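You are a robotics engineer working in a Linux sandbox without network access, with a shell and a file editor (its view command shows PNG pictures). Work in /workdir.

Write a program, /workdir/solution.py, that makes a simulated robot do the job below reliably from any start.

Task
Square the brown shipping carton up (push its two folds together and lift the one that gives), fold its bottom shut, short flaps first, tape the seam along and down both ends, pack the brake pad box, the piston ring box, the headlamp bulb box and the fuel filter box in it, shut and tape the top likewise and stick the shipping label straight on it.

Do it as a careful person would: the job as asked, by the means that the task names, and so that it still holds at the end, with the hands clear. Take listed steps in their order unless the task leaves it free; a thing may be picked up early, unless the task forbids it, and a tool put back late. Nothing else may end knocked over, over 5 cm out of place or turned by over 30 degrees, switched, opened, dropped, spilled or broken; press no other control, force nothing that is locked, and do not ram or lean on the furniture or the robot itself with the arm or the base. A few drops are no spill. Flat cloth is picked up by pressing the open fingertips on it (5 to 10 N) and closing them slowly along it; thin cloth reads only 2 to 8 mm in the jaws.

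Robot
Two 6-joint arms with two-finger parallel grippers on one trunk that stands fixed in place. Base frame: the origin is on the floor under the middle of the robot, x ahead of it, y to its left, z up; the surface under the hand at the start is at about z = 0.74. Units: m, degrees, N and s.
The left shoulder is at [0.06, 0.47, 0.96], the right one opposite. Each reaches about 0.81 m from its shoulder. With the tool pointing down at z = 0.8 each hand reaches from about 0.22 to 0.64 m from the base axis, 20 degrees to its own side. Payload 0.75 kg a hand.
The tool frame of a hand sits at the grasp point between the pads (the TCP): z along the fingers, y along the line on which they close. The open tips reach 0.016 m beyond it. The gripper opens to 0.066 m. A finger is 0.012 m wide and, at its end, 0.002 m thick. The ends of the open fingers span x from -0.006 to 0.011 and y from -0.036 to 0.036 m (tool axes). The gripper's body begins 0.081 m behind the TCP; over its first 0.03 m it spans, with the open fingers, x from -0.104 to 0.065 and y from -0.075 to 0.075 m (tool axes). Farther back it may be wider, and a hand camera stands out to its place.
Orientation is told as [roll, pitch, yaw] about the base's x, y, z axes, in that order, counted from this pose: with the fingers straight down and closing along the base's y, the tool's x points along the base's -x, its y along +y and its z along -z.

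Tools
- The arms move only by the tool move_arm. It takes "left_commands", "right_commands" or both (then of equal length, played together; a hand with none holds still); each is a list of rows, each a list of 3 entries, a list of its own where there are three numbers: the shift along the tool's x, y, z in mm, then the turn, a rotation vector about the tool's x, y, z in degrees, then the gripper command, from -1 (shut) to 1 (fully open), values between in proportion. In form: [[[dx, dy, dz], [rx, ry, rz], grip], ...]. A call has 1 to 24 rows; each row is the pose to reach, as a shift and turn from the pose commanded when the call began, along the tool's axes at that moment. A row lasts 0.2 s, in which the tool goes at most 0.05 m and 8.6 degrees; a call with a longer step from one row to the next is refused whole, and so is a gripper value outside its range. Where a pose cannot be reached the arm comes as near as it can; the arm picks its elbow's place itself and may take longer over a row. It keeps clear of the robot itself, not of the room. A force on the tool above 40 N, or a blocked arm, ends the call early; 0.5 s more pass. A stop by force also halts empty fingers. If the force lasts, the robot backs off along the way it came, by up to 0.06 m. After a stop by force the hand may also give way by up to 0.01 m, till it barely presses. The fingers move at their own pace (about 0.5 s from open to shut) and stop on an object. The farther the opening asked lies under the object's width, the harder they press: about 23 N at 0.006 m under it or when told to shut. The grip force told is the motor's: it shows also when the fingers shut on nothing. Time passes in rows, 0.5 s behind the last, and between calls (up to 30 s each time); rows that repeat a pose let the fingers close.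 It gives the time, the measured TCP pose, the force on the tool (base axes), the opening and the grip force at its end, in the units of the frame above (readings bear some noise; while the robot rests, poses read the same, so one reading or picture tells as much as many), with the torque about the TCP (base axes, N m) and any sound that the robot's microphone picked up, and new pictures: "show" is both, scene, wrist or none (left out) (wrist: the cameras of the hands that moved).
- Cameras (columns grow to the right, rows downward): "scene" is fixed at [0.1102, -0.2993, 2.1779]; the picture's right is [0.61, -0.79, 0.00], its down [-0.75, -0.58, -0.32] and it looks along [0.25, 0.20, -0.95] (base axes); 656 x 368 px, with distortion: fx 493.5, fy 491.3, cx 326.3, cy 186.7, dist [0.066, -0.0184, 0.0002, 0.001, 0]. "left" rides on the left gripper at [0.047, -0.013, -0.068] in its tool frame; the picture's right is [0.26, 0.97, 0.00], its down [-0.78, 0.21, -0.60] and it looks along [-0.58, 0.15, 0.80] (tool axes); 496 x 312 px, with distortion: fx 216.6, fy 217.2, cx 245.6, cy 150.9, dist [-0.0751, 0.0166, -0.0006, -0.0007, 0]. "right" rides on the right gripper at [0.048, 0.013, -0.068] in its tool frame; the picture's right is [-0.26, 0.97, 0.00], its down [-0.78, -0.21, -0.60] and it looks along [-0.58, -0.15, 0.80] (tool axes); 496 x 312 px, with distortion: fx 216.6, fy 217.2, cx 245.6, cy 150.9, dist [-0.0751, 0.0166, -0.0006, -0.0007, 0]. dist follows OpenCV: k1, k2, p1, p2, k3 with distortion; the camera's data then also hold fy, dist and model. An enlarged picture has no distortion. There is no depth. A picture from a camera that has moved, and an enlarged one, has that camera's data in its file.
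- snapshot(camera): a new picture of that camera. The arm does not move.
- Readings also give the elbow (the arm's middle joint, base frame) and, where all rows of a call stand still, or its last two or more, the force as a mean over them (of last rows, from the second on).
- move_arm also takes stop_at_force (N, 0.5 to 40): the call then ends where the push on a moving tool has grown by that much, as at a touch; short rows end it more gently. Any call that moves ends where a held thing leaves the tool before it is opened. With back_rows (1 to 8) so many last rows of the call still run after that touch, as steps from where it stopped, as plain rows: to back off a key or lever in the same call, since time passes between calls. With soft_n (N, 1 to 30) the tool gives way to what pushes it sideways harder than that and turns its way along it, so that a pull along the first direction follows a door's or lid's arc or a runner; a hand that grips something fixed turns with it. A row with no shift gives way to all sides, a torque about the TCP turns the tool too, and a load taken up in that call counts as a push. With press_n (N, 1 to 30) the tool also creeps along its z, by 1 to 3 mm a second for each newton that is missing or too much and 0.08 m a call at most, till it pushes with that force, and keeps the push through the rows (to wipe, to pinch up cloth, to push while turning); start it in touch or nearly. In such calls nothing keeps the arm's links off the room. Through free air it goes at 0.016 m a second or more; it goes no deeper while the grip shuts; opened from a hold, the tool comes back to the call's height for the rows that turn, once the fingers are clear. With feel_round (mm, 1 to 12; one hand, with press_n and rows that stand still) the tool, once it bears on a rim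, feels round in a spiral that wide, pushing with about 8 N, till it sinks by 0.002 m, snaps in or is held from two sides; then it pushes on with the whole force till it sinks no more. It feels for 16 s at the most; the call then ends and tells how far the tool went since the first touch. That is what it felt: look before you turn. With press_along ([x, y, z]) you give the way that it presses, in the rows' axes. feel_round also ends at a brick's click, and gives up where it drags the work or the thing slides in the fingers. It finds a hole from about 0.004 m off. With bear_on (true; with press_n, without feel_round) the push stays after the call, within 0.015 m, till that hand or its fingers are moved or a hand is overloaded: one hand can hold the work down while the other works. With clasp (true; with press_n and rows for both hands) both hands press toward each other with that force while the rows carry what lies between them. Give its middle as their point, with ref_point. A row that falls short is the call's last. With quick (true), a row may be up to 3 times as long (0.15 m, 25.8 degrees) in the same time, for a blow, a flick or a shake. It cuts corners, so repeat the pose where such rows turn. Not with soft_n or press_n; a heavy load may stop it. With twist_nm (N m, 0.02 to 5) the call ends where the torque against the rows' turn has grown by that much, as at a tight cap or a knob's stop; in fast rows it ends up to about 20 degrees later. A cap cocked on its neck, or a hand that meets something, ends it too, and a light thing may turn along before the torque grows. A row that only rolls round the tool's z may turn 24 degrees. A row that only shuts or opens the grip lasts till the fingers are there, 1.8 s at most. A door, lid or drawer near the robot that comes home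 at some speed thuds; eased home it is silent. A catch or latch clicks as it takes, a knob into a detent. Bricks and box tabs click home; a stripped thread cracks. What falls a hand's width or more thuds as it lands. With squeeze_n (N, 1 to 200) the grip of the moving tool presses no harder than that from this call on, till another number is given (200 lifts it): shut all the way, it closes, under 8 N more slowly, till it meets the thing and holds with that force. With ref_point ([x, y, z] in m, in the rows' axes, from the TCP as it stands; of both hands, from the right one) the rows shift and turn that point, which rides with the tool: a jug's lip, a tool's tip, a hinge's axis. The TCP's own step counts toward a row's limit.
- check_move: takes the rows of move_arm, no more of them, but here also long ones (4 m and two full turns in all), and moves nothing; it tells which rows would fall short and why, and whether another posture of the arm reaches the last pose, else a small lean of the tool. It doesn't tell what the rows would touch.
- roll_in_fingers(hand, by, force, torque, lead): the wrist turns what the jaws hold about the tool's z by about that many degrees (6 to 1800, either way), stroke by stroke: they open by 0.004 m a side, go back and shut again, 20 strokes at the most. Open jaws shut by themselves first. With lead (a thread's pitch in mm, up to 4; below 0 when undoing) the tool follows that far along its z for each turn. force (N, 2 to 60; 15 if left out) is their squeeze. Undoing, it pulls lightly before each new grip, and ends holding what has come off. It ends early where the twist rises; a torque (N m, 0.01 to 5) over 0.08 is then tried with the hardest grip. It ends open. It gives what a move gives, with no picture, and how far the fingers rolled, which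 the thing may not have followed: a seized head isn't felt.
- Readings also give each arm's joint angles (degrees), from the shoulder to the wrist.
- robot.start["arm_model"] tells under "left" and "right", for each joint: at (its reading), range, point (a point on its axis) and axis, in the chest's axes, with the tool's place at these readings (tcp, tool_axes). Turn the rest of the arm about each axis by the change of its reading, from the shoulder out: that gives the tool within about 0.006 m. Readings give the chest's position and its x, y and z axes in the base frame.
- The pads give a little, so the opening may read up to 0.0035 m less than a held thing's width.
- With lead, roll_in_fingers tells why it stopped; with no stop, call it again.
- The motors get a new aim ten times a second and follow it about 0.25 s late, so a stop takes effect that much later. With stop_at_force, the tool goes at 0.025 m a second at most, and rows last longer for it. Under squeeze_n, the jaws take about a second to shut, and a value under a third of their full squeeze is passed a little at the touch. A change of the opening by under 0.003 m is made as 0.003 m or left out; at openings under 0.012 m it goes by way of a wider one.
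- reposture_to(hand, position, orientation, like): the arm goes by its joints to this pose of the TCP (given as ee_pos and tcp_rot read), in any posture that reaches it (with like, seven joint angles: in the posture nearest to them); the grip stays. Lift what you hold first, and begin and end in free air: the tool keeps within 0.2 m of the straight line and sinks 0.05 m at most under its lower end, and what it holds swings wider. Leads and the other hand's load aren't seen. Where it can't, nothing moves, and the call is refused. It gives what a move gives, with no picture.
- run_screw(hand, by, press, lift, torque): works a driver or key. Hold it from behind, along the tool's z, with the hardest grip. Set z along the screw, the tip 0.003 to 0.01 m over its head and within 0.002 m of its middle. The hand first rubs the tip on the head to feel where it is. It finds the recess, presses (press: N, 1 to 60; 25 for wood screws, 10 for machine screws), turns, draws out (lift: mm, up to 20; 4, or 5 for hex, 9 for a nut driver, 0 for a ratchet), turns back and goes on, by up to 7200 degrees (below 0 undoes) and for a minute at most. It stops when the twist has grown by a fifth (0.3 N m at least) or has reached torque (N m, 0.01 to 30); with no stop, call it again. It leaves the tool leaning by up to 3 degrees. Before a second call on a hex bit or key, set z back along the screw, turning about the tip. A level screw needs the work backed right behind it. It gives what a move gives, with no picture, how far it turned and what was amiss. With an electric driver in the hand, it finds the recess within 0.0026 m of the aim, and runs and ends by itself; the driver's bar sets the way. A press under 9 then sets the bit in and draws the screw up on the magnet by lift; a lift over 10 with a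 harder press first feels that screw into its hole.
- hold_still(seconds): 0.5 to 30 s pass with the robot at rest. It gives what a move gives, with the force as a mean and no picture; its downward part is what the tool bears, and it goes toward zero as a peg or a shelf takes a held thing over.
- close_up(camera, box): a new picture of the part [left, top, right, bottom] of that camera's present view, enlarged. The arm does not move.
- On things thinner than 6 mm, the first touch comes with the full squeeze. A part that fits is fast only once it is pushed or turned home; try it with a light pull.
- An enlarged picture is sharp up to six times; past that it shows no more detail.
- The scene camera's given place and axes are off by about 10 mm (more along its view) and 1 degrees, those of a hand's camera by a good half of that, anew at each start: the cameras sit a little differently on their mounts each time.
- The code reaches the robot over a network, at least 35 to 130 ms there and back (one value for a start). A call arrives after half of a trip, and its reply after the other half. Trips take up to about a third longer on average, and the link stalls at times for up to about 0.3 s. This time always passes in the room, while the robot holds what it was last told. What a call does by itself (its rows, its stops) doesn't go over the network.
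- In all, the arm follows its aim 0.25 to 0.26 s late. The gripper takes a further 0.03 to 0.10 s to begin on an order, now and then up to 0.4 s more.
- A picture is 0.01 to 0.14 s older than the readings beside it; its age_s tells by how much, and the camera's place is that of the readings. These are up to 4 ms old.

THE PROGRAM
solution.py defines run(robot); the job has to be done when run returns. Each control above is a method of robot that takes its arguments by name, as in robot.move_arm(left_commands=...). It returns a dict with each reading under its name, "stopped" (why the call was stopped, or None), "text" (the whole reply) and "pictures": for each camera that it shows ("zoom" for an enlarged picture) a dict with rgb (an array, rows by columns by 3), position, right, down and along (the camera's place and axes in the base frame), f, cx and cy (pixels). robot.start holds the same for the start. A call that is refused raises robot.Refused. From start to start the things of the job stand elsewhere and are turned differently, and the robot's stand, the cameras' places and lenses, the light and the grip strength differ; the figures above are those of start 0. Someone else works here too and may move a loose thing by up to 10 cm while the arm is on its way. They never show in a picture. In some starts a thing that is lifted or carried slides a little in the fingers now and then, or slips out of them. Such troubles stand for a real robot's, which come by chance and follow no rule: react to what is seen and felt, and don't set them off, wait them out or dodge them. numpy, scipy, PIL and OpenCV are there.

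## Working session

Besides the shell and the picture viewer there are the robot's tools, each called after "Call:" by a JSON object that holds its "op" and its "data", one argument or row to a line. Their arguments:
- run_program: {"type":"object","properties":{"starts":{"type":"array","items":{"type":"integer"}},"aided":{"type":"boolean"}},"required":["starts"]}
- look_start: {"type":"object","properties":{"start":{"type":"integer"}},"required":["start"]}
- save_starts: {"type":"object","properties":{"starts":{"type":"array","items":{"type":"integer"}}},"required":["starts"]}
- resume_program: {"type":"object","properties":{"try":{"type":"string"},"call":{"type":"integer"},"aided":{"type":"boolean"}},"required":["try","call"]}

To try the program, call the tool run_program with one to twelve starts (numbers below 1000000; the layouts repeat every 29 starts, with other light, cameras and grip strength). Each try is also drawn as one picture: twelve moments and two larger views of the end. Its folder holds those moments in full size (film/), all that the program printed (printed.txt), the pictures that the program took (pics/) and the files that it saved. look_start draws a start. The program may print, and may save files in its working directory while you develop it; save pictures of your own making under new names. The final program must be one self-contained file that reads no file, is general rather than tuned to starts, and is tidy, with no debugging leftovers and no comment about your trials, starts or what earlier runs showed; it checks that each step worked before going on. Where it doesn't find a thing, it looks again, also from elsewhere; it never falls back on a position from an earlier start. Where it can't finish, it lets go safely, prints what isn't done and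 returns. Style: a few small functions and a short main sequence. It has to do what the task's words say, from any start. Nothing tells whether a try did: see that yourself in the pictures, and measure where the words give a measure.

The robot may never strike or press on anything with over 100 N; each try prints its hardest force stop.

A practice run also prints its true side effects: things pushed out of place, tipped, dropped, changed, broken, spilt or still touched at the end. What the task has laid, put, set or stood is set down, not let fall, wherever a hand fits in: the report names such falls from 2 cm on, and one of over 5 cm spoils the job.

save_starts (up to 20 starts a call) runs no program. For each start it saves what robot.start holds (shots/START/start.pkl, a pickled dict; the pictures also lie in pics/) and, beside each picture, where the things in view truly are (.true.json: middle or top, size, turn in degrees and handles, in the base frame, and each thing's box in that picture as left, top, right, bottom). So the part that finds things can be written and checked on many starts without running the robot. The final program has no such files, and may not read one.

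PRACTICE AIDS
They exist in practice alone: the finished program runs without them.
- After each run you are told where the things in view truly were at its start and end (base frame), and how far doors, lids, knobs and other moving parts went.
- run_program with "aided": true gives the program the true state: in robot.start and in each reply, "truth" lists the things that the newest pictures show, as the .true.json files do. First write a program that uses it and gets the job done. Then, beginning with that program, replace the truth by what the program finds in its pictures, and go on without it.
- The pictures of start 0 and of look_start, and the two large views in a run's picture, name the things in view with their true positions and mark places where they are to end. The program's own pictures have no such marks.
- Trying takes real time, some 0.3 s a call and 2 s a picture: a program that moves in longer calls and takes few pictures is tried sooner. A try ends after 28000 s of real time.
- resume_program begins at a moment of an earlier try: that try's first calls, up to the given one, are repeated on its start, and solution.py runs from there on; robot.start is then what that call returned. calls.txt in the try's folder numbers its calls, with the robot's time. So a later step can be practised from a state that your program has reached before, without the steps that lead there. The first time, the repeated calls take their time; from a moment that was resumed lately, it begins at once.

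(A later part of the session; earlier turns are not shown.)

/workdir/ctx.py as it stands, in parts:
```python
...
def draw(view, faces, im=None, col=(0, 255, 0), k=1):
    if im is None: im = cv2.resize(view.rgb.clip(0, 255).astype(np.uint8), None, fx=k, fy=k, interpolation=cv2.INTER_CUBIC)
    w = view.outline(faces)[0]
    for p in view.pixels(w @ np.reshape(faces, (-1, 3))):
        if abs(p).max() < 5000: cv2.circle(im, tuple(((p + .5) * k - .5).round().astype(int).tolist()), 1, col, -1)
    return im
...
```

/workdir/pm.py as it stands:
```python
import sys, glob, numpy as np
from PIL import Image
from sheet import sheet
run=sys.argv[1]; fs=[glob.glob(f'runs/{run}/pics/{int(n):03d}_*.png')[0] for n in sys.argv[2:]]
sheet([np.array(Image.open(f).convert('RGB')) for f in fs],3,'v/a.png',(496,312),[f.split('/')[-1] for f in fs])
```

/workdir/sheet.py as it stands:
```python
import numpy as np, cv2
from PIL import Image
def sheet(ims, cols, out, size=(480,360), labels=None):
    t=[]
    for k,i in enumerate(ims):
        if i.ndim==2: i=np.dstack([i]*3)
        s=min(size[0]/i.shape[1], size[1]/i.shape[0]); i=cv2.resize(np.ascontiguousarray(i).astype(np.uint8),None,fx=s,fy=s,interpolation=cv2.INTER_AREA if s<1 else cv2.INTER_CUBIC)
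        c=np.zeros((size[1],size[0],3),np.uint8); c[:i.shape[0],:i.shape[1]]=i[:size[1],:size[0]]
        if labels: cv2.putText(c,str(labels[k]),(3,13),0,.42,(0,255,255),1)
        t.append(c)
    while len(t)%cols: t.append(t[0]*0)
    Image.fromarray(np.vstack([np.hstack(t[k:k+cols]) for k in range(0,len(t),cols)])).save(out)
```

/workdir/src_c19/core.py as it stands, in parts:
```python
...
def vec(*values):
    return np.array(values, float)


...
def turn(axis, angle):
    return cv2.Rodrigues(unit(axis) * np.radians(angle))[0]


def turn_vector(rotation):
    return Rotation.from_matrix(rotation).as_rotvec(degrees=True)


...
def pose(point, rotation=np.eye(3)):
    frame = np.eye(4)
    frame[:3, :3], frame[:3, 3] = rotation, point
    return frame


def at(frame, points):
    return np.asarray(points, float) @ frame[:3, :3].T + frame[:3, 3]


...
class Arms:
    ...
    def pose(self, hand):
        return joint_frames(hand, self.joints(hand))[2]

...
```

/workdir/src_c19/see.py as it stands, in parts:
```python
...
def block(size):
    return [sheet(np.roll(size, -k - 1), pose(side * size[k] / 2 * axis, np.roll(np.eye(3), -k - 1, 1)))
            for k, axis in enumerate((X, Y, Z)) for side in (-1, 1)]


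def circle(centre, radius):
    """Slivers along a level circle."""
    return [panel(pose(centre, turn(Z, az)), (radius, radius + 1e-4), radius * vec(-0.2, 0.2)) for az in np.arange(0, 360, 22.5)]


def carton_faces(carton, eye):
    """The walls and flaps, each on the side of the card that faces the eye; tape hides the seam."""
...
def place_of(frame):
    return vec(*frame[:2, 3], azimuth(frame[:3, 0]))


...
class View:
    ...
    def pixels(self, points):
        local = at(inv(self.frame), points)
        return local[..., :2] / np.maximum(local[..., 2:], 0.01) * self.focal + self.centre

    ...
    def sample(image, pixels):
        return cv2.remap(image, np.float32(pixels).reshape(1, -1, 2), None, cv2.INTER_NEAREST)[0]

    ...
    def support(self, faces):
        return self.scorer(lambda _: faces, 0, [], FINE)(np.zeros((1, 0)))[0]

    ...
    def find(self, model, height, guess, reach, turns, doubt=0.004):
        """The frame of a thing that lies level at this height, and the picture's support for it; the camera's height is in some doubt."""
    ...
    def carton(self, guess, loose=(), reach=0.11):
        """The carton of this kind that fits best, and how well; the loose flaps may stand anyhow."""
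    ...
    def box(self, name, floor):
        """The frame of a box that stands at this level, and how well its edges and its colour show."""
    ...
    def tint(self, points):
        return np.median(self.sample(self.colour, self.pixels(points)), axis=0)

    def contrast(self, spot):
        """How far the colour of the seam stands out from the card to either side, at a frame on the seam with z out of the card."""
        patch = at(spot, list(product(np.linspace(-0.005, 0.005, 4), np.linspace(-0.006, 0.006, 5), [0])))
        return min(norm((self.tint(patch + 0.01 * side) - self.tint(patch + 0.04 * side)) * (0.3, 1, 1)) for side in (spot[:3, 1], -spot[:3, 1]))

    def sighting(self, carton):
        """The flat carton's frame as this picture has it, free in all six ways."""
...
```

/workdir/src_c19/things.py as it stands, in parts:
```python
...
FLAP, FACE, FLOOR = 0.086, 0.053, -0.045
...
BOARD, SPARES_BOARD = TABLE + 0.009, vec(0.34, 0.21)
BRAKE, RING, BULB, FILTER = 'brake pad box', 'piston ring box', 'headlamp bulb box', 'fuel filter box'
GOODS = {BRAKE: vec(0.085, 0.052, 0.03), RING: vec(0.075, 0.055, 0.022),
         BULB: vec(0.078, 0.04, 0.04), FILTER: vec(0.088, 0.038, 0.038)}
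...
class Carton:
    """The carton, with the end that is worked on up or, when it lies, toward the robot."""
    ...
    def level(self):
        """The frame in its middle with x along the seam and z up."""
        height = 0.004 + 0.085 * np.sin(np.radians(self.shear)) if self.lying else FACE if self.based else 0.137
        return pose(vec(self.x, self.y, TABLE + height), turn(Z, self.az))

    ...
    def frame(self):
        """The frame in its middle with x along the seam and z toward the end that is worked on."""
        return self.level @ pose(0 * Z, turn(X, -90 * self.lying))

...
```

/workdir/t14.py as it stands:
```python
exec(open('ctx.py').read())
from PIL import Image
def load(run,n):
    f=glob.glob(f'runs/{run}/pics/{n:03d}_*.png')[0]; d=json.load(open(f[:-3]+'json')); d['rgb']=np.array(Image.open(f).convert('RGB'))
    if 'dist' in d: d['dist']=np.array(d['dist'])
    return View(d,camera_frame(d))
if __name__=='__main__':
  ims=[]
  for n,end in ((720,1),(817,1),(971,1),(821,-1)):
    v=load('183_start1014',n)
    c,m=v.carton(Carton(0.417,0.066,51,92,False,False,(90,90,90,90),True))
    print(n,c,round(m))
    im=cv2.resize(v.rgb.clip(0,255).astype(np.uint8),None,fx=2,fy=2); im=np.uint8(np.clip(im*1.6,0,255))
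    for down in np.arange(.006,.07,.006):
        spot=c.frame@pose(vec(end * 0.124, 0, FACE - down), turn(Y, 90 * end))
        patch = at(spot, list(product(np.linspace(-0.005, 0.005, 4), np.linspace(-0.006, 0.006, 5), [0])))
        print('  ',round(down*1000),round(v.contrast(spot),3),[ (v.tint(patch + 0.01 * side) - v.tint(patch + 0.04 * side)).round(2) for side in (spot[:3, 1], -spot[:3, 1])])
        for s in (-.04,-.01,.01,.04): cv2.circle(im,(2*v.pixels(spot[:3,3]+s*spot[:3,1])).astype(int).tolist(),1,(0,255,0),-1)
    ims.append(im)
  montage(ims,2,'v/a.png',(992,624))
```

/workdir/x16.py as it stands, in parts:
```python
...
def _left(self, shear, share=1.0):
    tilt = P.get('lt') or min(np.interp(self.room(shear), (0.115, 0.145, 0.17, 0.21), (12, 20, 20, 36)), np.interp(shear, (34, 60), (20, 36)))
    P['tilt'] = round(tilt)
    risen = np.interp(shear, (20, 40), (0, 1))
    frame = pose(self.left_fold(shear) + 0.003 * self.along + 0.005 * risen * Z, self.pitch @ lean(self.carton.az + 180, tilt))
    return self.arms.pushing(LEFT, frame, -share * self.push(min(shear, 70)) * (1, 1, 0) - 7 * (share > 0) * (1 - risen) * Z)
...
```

View /workdir/v/a.png

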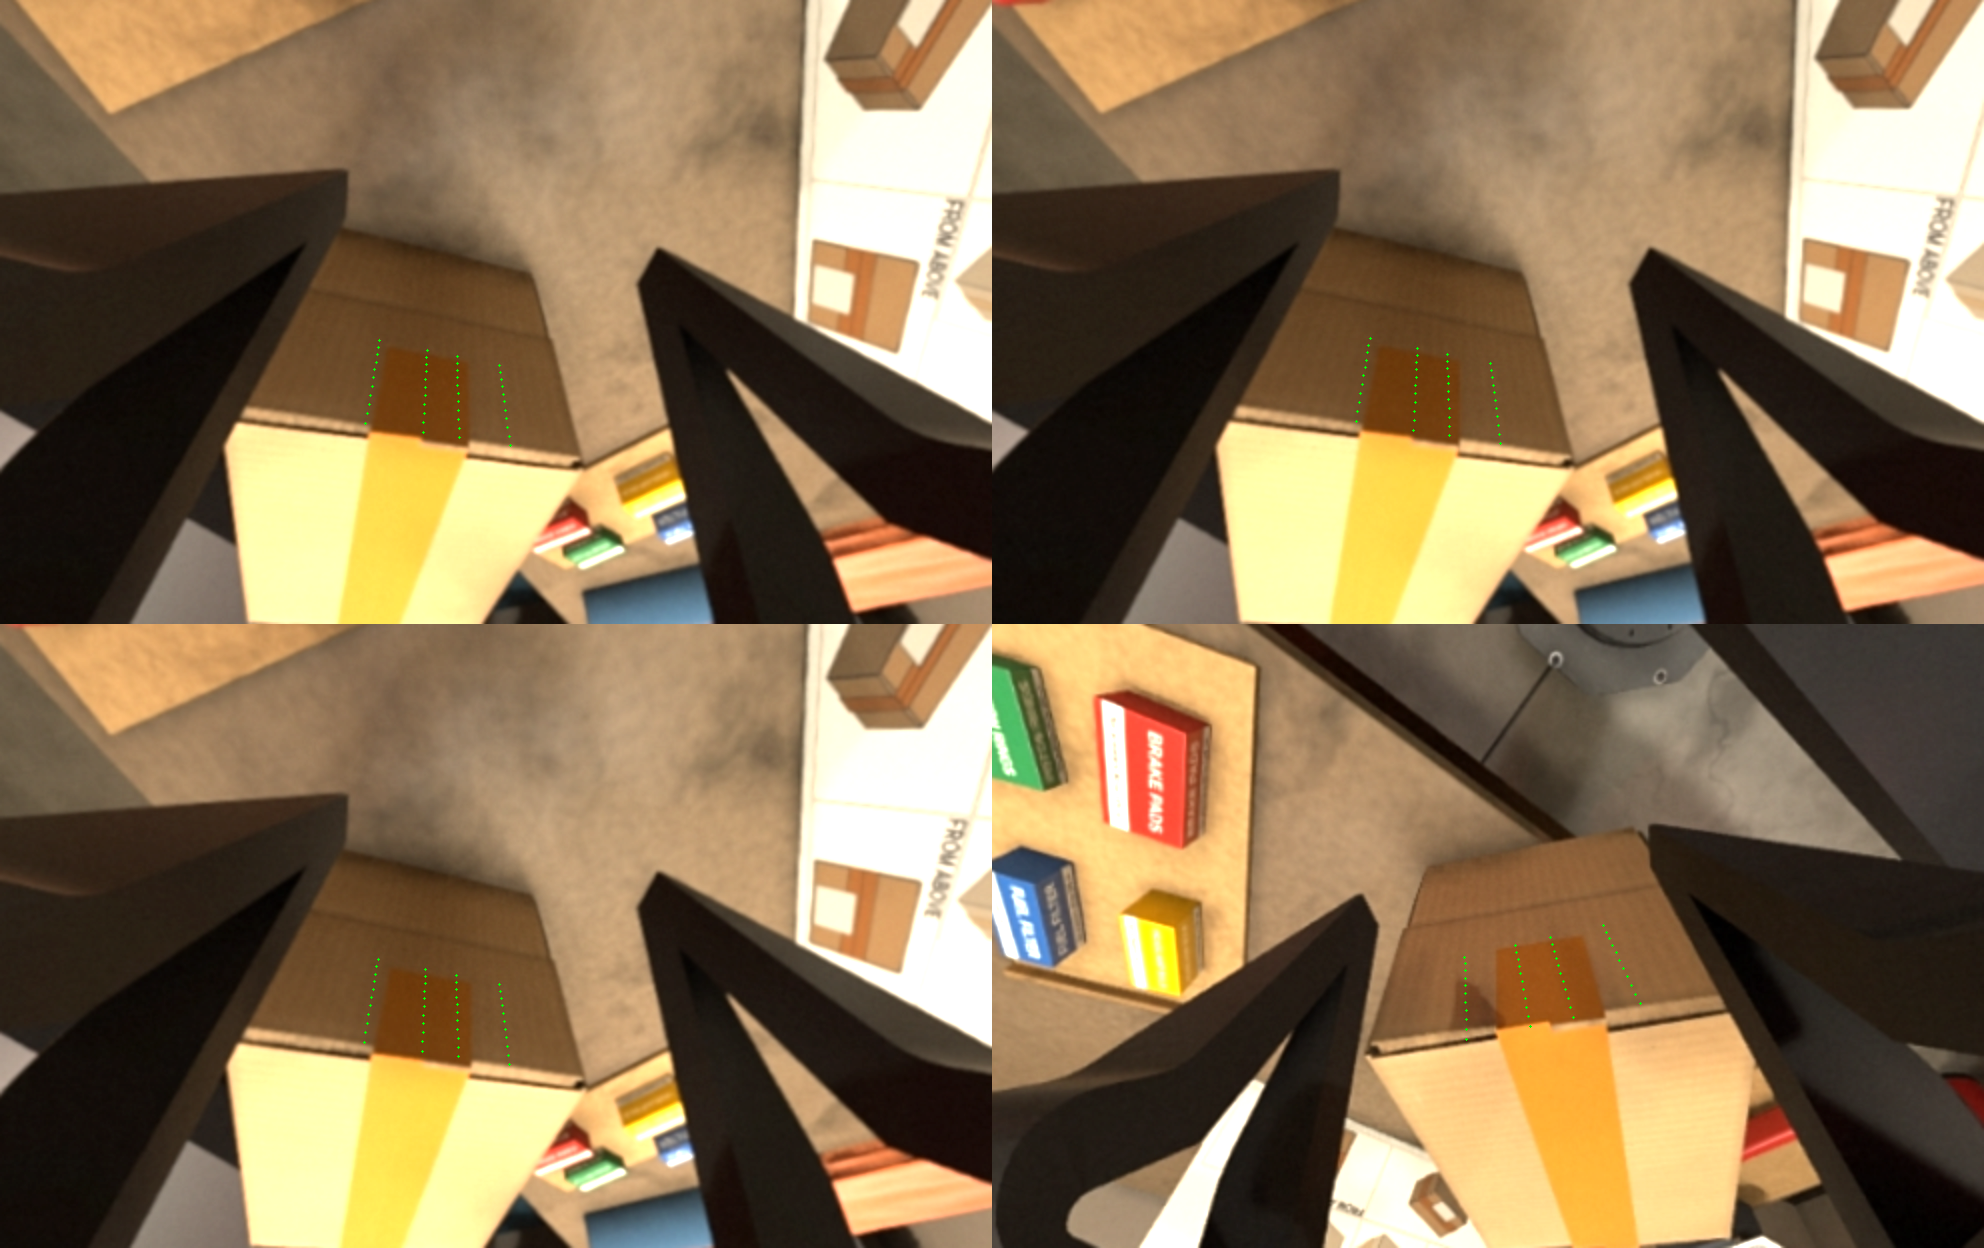

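```bash
cd /workdir; ls runs/183_start1014/film runs/183_start1009/film | tr '\n' ' '; python3 - <<'E'
import glob, numpy as np
from PIL import Image
from sheet import sheet
fs=sorted(glob.glob('runs/183_start1014/film/*.png'))[-5:-1]+sorted(glob.glob('runs/183_start1009/film/*.png'))[-5:]
sheet([np.array(Image.open(f).convert('RGB')) for f in fs],3,'v/b.png',(560,350),[f.split('_start')[-1] for f in fs])
E
python3 pm.py 183_start1009 556 562 568 579 584 594 600 604 655 673 688 709 774 791 810; tail -22 runs/183_start1009/calls.txt | tr '\n' ';'
```

```text
runs/183_start1009/film: 00_0s.png 01_48s.png 02_101s.png 03_146s.png 04_230s.png 05_329s.png 06_508s.png 07_705s.png 08_871s.png 09_1021s.png 10_1256s.png 11_1442s.png  runs/183_start1014/film: 00_0s.png 01_52s.png 02_88s.png 03_149s.png 04_259s.png 05_409s.png 06_567s.png 07_782s.png 08_964s.png 09_1188s.png 10_1391s.png 11_1667s.png 769 1387.0 s move_arm;770 1388.8 s move_arm;771 1390.3 s move_arm;772 1393.9 s move_arm;773 1399.3 s move_arm;774 1404.6 s move_arm;775 1410.0 s move_arm;776 1410.9 s move_arm;777 1411.9 s move_arm;778 1414.9 s move_arm;779 1416.2 s move_arm;780 1419.8 s move_arm;781 1420.7 s move_arm;782 1423.7 s move_arm;783 1427.9 s move_arm;784 1429.5 s move_arm;785 1432.3 s move_arm;786 1436.7 s move_arm;787 1437.5 s move_arm;788 1439.5 s reposture_to;789 1440.6 s move_arm;790 1442.4 s move_arm;
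```

View /workdir/v/b.png

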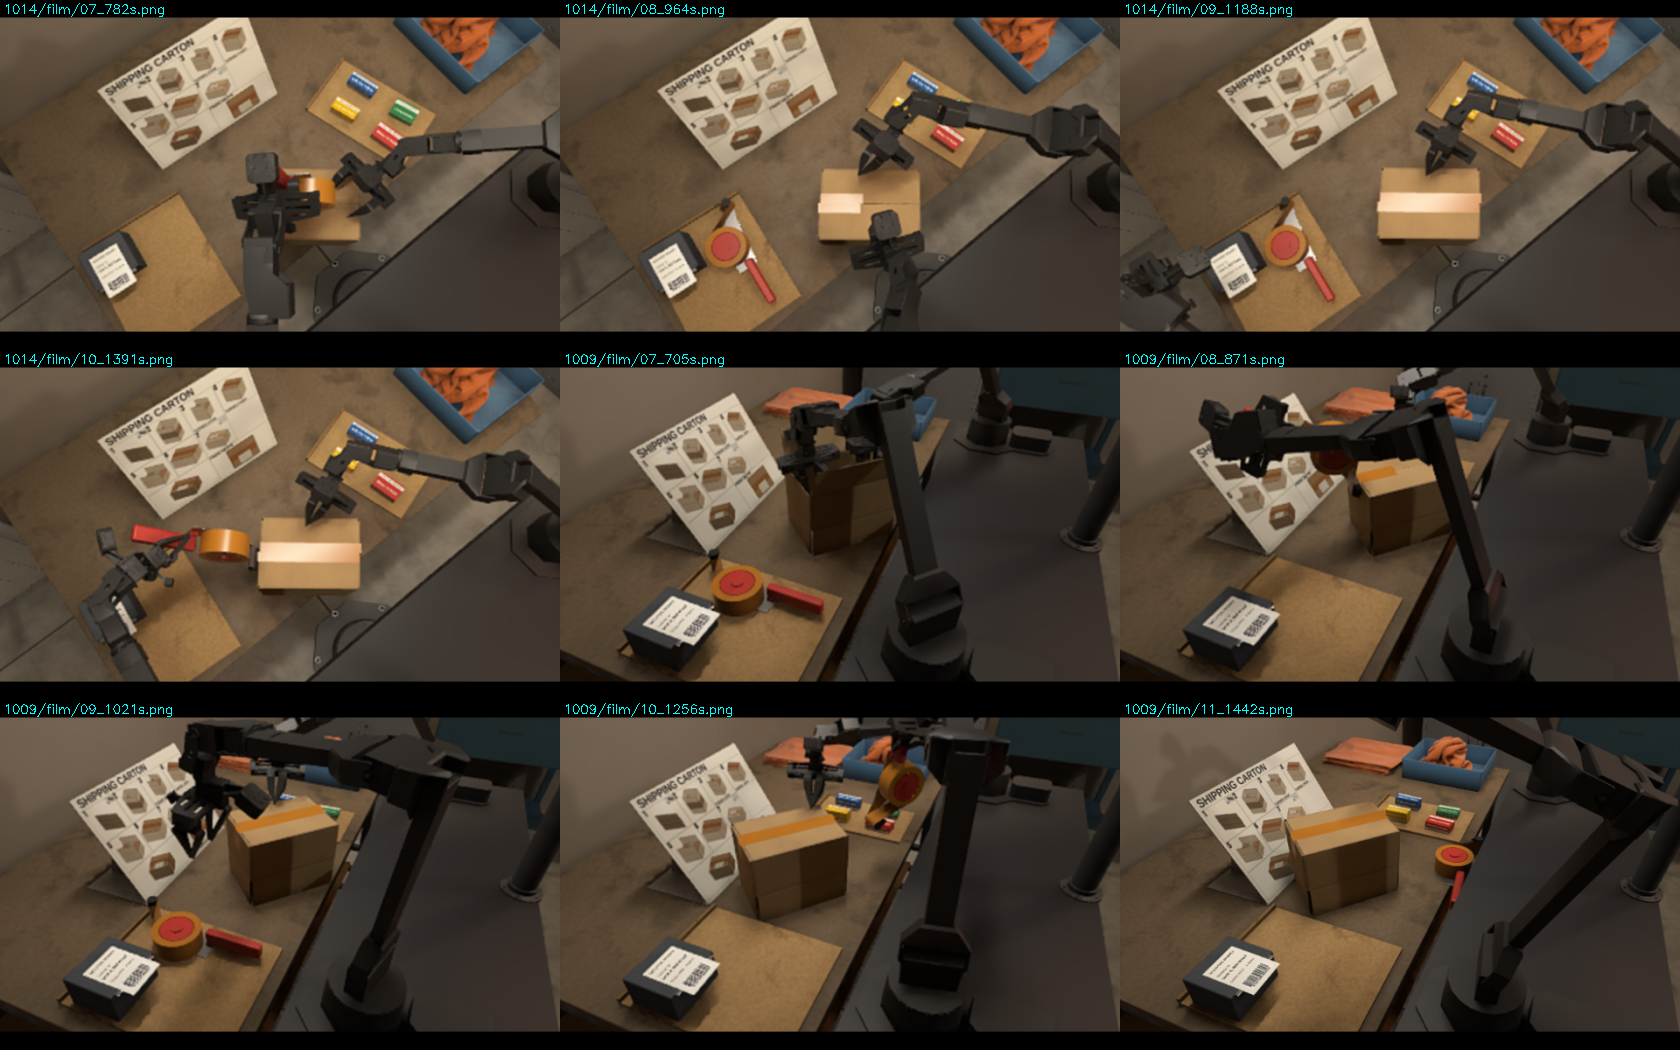

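View /workdir/v/a.png

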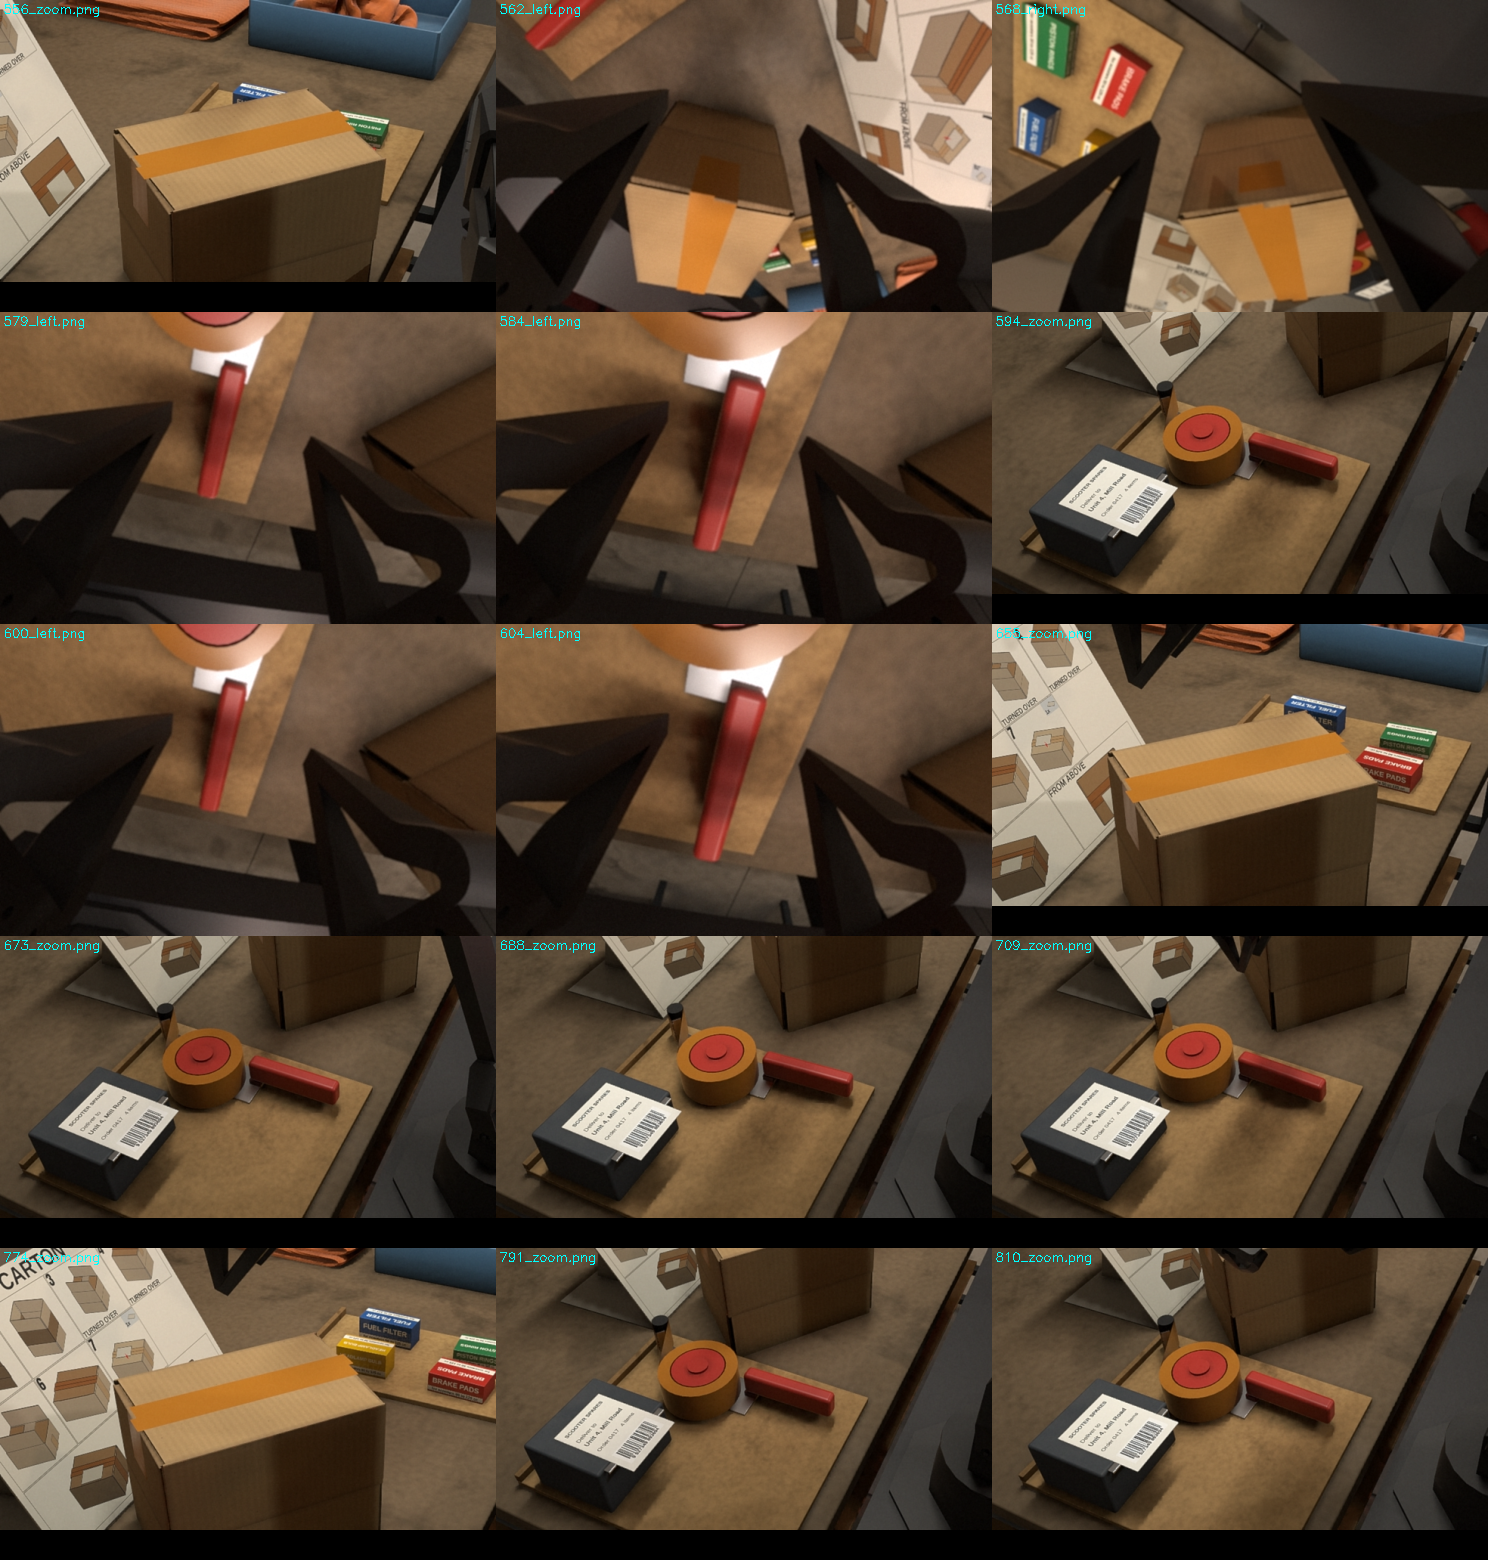

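```bash
cd /workdir; for r in 174 175 176 177 178 179 180; do for d in runs/${r}_*; do [ -f $d/log.txt ] && grep -h "held  \|tape \[" $d/log.txt | paste - - | sed "s/  */ /g; s/tape \[[^]]*\] /T /; s#^#${d#runs/} #" ; done; done | sed 's/_start/:/' | grep BARE | cut -c1-190; echo; cat runs/1{77,79,80}_*/log.txt | grep -c "tape \[.*\] \["; sed -n 484,546p src/job.py; sed -n 1,22p src/things.py
```

```text
177:293  held [ 3 0 -8] ASIDE-13 f5 [ 4 1 -13] ASIDE-13 f3 [ 4 13 5] f8 [2 6 1] f5.5	 BARE T [ 2 1 32] [58 61 61 62 62 60] [56 55 55]
177:293  held [ 5 1 -1] ASIDE-3 f3	 BARE T [ 3 4 31] [58 61 61 62 60 60] [56 55 56]
179:298  held [ 7 2 -10] ASIDE-13 f8 [ 8 1 -6] f5.5 [ 6 7 -2] ASIDE-13 f5 [ 6 9 -7] f5.5	 BARE T [43 42 2] [58 59 59 60 57 58] [ 2 47 49]
179:303  held [3 0 6] f8 [4 4 0] f7 [0 6 0] f5 [ -3 3 -14] ASIDE-13 f5.5	 BARE T [50 47 49] [58 59 60 60 60 58] [ 3 52 37]
179:303  held [ 1 1 10] f3	 BARE T [51 47 47] [57 56 59 60 60 58] [ 3 51 48]
179:304  held [ 3 -1 23] ASIDE+19 f5 [ 3 1 21] ASIDE+19 f7 [ 2 16 17] f5 [ 1 4 19] f7	 BARE T [42 41 40] [ 1 2 1 1 1 26] [64 58 57]
179:305  held [-2 -1 23] f5 [-1 1 23] f7 [-3 4 15] f5 [-2 -2 2] f7	 BARE T [45 45 46] [58 59 60 61 61 60] [ 1 2 57]
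179:305  held [ 1 -1 10] f5 [3 0 4] f7 [-1 4 0] f8	 BARE T [52 48 47] [59 59 60 60 60 60] [ 2 3 32]
180:308  held [ 3 -1 12] f5 [5 1 3] f8.5 [3 9 2] ASIDE-4 f5 [-1 -1 2] ASIDE-4 f7	 BARE T [39 40 41] [57 59 60 60 60 60] [ 1 1 54]
180:308  held [-1 1 13] ASIDE+9 f7	 BARE T [37 40 42] [58 59 60 61 60 60] [ 1 1 55]
180:310  held [-8 1 27] ASIDE+18 f5	 BARE T [2 2 1] [1 1 1 1 1 1] [3 3 1]
180:315  held [ 3 1 15] f5 [ 4 2 11] f7 [ 3 17 7] f5 [ 0 2 -1] f7	 BARE T [31 30 29] [61 61 60 59 58 59] [ 2 41 1]
180:315  held [5 0 2] f5 [ 6 2 -4] f8.5	 BARE T [40 35 36] [0 1 1 1 1 1] [ 4 4 33]
180:315  held [5 1 2] ASIDE-3 f5 [ 6 17 3] ASIDE-3 f5 [5 7 3] f8.5	 BARE T [38 34 33] [60 61 61 61 59 58] [ 2 52 51]
180:315  held [ 2 -3 -14] f7	 BARE T [27 26 17] [57 59 60 60 60 60] [ 5 53 51]
180:315  held [ 2 -1 2] f7	 BARE T [30 20 17] [59 59 60 61 60 60] [ 5 53 54]
180:315  held [ 1 0 -8] ASIDE-4 f3	 BARE T [27 25 19] [59 61 60 62 59 59] [ 5 55 55]

68


def on_top(job, along, across, az=58, tilt=54):
    """The right hand's pose on the shut carton, coming from its right side."""
    return pose(job.carton.point(along, across, FACE + 0.003), lean(job.carton.az + az, tilt))


def bear_on(arms, frame, force):
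    height = max(arms.pose(RIGHT)[2, 3] - frame[2, 3], 0.016)
    arms.reach({RIGHT: shifted(frame, height * Z)}, 0.08, 0.004)
    arms.lag[RIGHT][2] = SAG
    arms.move({RIGHT: [shifted(frame, 0.01 * Z), arms.pushing(RIGHT, frame, -force * Z)]}, 0.04)


def spanning_seam(job):
    return on_top(job, -0.067, 0.003, 40)


def beside_seam(job):
    return on_top(job, -0.01, -0.062)


def bend_shut(job):
    """Folds both long flaps down with fingertips that stand square enough to grip; the right hand then spans the seam."""
    arms, carton = job.arms, job.carton
    askew = azimuth(carton.point(0, 0, 0) - SHOULDER[LEFT]) + 24  # in line with the forearm the wrist would have to flip

    def hands(angle, off=0.003):
        radius, tilt = np.interp(angle, (50, 90), (0.066, 0.056)), np.interp(angle, (0, 60), (66, 42))
        ways = {LEFT: askew, RIGHT: carton.az + np.interp(angle, (20, 80), (72, 58))}
        return {hand: pose(carton.on_flap(flap, angle, radius, off), lean(ways[hand], tilt)) for hand, flap in LONG_FLAPS.items()}

    def pushes(angle, force):
        return {hand: folding(carton, flap, angle, force) for hand, flap in LONG_FLAPS.items()}

    start = min(*carton.flaps[2:], SPRUNG[LEFT_FLAP])
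    angles = sweep(start, 90, 9)
    later = [{**hands(90), RIGHT: frame} for frame in (spanning_seam(job), beside_seam(job))]
    arms.grip({LEFT: SHUT, RIGHT: SHUT}, 1)
    come_down(job, [hands(start, 0.035), *map(hands, angles), *later], 0.08)
    for angle in angles:
        arms.track(hands(angle), pushes(angle, np.interp(angle - start, (0, 30), (1, 4.5))), firm=False)
    last = hands(90)
    arms.track(last, pushes(90, 10))
    job.expect(flaps=(90, 90, 90, 90))
    arms.wait(4)
    arms.shift({RIGHT: 0.062 * Z}, 0.05)
    arms.grip({RIGHT: OPEN}, 1)
    bear_on(arms, spanning_seam(job), 12)
    arms.move({LEFT: [shifted(last[LEFT], 0.02 * Z), backed(last[LEFT], 0.12)]})


def shut_and_hold(job):
    job.look(replace(job.carton, flaps=SPRUNG), loose=LONG_FLAPS.values())
    bend_shut(job)
    view = next(job.views(*job.carton.bounds(), [LEFT]))
    (carton, merit), (sprung, against) = (view.carton(replace(job.carton, flaps=(90, 90, 90, left)), reach=0.01)
                                          for left in (90, SPRUNG[LEFT_FLAP]))
    left_is_up = against > merit + 5 and sprung.flaps[LEFT_FLAP] < 62 and view.support(free_edge(sprung, LEFT_FLAP)) > 3
    if left_is_up or job.arms.pose(RIGHT)[2, 3] > carton.point(0, 0, FACE + 0.016)[2]:
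        raise Trouble('a long flap is not down')
    if merit > 6 and apart(carton.level, job.carton.level)[0] < 0.015:
        job.expect(**vars(carton))


# ---------------------------------------------------------------- the things

NEAR, FAR, RIGHT_FLAP, LEFT_FLAP = range(4)
SHORT_FLAPS, LONG_FLAPS = {LEFT: FAR, RIGHT: NEAR}, {LEFT: LEFT_FLAP, RIGHT: RIGHT_FLAP}
FLAP, FACE, FLOOR = 0.086, 0.053, -0.045
SPRUNG = (90, 90, 53, 53)  # where the flaps come to rest once they have been shut
FLAT = 2  # the angle between the walls of the carton as it comes
FLAT_TOP = TABLE + 0.011  # its height under a fingertip in the middle of either half
BOARD, SPARES_BOARD = TABLE + 0.009, vec(0.34, 0.21)
BRAKE, RING, BULB, FILTER = 'brake pad box', 'piston ring box', 'headlamp bulb box', 'fuel filter box'
GOODS = {BRAKE: vec(0.085, 0.052, 0.03), RING: vec(0.075, 0.055, 0.022),
         BULB: vec(0.078, 0.04, 0.04), FILTER: vec(0.088, 0.038, 0.038)}
LABEL, FEEDER, GUN_LEVEL = vec(0.114, 0.076), TABLE + 0.084, TABLE + 0.038
# The gun's frame lies in its roller, with x from the handle to the roller and z up when it lies on its side.
GUN_HANDLE = vec(-0.234, 0.035, 0)
GUN_GRIP = pose(vec(-0.184, 0.035, -0.018), lean(0, 10, 180))
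GUN_HELD = pose(vec(-0.188, 0.035, -0.014), lean(0, 45.5, 180))  # lifted, it swings until the handle rests on the hand


@dataclass(frozen=True)
```

```bash
cd /workdir; cat > t15.py <<'E'
from t14 import *
import re
ims=[]; T=time.time()
for run,cx,cy,az,based,ns in (('183_start1014',0.417,0.066,51,False,(526,532,720,724,817,821)),('183_start1009',0.40,0.075,51,False,(562,568))):
  for n in ns:
    v=load(run,n); end=1 if glob.glob(f'runs/{run}/pics/{n:03d}_left.png') else -1
    c=Carton(cx,cy,az,92,False,based,(90,90,90,90),True)
    if run.endswith('9'): c=v.carton(c)[0]
    t=time.time(); f=v.sighting(c); d=f@inv(c.level); 
    v.frame=c.level@inv(f)@v.frame
    im=cv2.resize(v.rgb.clip(0,255).astype(np.uint8),None,fx=1.5,fy=1.5); im=np.uint8(np.clip(im*1.4,0,255))
    out=[]
    for down in (0.012,0.03,0.048):
        spot=c.frame@pose(vec(end * 0.124, 0, FACE - down), turn(Y, 90 * end)); out.append(round(100*v.contrast(spot)))
        for s in (-.04,-.01,.01,.04): cv2.circle(im,(1.5*v.pixels(spot[:3,3]+s*spot[:3,1])).astype(int).tolist(),2,(0,255,255),-1)
    draw(v,carton_faces(c,v.eye),im,k=1.5); ims.append(im)
    print(n,out,mm(f[:3,3]-c.level[:3,3]),turn_vector(d[:3,:3]).round(),round(v.support(carton_faces(c,v.eye))),round(time.time()-t,1))
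montage(ims,3,'v/a.png',(620,390))
E
python3 t15.py
cat > t16.py <<'E'
from t14 import *
for run,n,name,floor in [('183_start1008',n,BULB,BOARD) for n in (610,618,622,626,634,638)]:
    v=load(run,n); b,m=v.box(name,floor); print(n, None if b is None else place_of(b), round(m,1))
    size=GOODS[name]; f,s=v.find(block(size), floor + size[2] / 2, vec(0.324,-0.227,91), (0.035, 0.035), (0, -12, 12))
    top = at(f, size * list(product(np.linspace(-0.4, 0.4, 5), np.linspace(-0.4, 0.4, 3), [0.5])))
    col=v.sample(v.colour,v.pixels(top)); tint=col[:,1]+1j*col[:,2]
    print('   ',place_of(f),round(s*norm(f[:3,3]-v.eye)/.23,1),'hue',np.angle(tint,deg=True).round().astype(int),'depth',(abs(tint)*100).astype(int),'L',np.exp(col[:,0]).astype(int))
    col=v.tint(at(f,[(0,.05,-.02),(0.01,.05,-.02),(0.06,0,-.02)])); print('    board',np.exp(col[0]).round(),np.angle(col[1]+1j*col[2],deg=True).round(),abs(col[1]+1j*col[2]).round(2))
E
python3 t16.py
```

```text
526 [47, 46, 48] [-5 -7 12] [-5. -1. -2.] 19 0.8
532 [3, 4, 2] [-1 14  2] [ 5.  4. -3.] 13 0.8
720 [48, 49, 50] [-1 -7 12] [-4. -1. -1.] 23 0.7
724 [2, 42, 47] [ 3 15  0] [ 5.  4. -3.] 22 0.8
817 [49, 48, 49] [-1 -7 13] [-4. -1. -1.] 23 0.8
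821 [46, 43, 47] [ 3 16  0] [ 5.  4. -2.] 20 0.8
562 [35, 38, 43] [-2 -1 -1] [-1.  2. -2.] 18 0.2
568 [1, 50, 51] [-3  1 -1] [4. 3. 0.] 18 0.2
610 [ 0.327 -0.239 95.981] 0.6
    [ 0.327 -0.239 96.021] 5.7 hue [57 67 64 59 67 65 58 68 65 59 69 64 60 71 67] depth [16 53 36 22 51 37 24 57 38 25 62 41 24 72 50] L [200 191 208 205 193 206 205 186 208 202 186 203 196 181 202]
    board 113.0 58.0 0.47
618 None 0
    [ 0.345 -0.239 95.093] 5.0 hue [50 67 67 51 64 63 53 64 52 52 62 42 56 61 66] depth [12 56 61 14 36 25 15 26  5 13 23  4 16 31 10] L [219 189 171 215 214 228 226 230 255 232 235 257 229 217 255]
    board 1.0 0.0 0.0
622 [ 0.319 -0.256 93.736] 6.3
    [ 0.319 -0.256 93.694] 6.3 hue [53 64 69 61 69 72 62 73 74 65 76 75 66 76 74] depth [ 14  40  67  30  67  85  32  88  96  53 112 107  54 118 106] L [239 211 182 205 185 181 203 181 171 170 175 141 171 174  70]
    board 35.0 40.0 0.26
626 [  0.326  -0.236 101.155] 3.6
    [  0.326  -0.236 101.075] 6.4 hue [56 63 58 57 63 66 56 67 59 54 69 66 55 73 73] depth [22 50 37 20 50 14 19 56 24 15 70 62 13 90 95] L [227 187 187 231 189 252 234 193 232 230 184 169 236 176 158]
    board 95.0 58.0 0.51
634 [ 0.343 -0.247 98.767] 2.8
    [ 0.343 -0.247 99.845] 3.2 hue [ 0  0  0 65  0  0 64 73 77 61 72 75 60 70 74] depth [  0   0   0  54   0   0  47  94 122  36  88 115  30  79 102] L [  1   1   1 165   1   1 180 170 160 194 168 158 205 171 164]
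    board 1.0 0.0 0.0
638 [ 0.328 -0.236 98.166] 2.2
    [ 0.328 -0.236 98.835] 6.2 hue [61 65 68 66 62 60 65 62 56 67 69 65 67 74 73] depth [ 34  59  84  53  49  19  52  48  24  54  72  60  57 104  99] L [208 171 139 190 187 241 194 194 227 199 182 168 198 173 156]
    board 108.0 56.0 0.51
```

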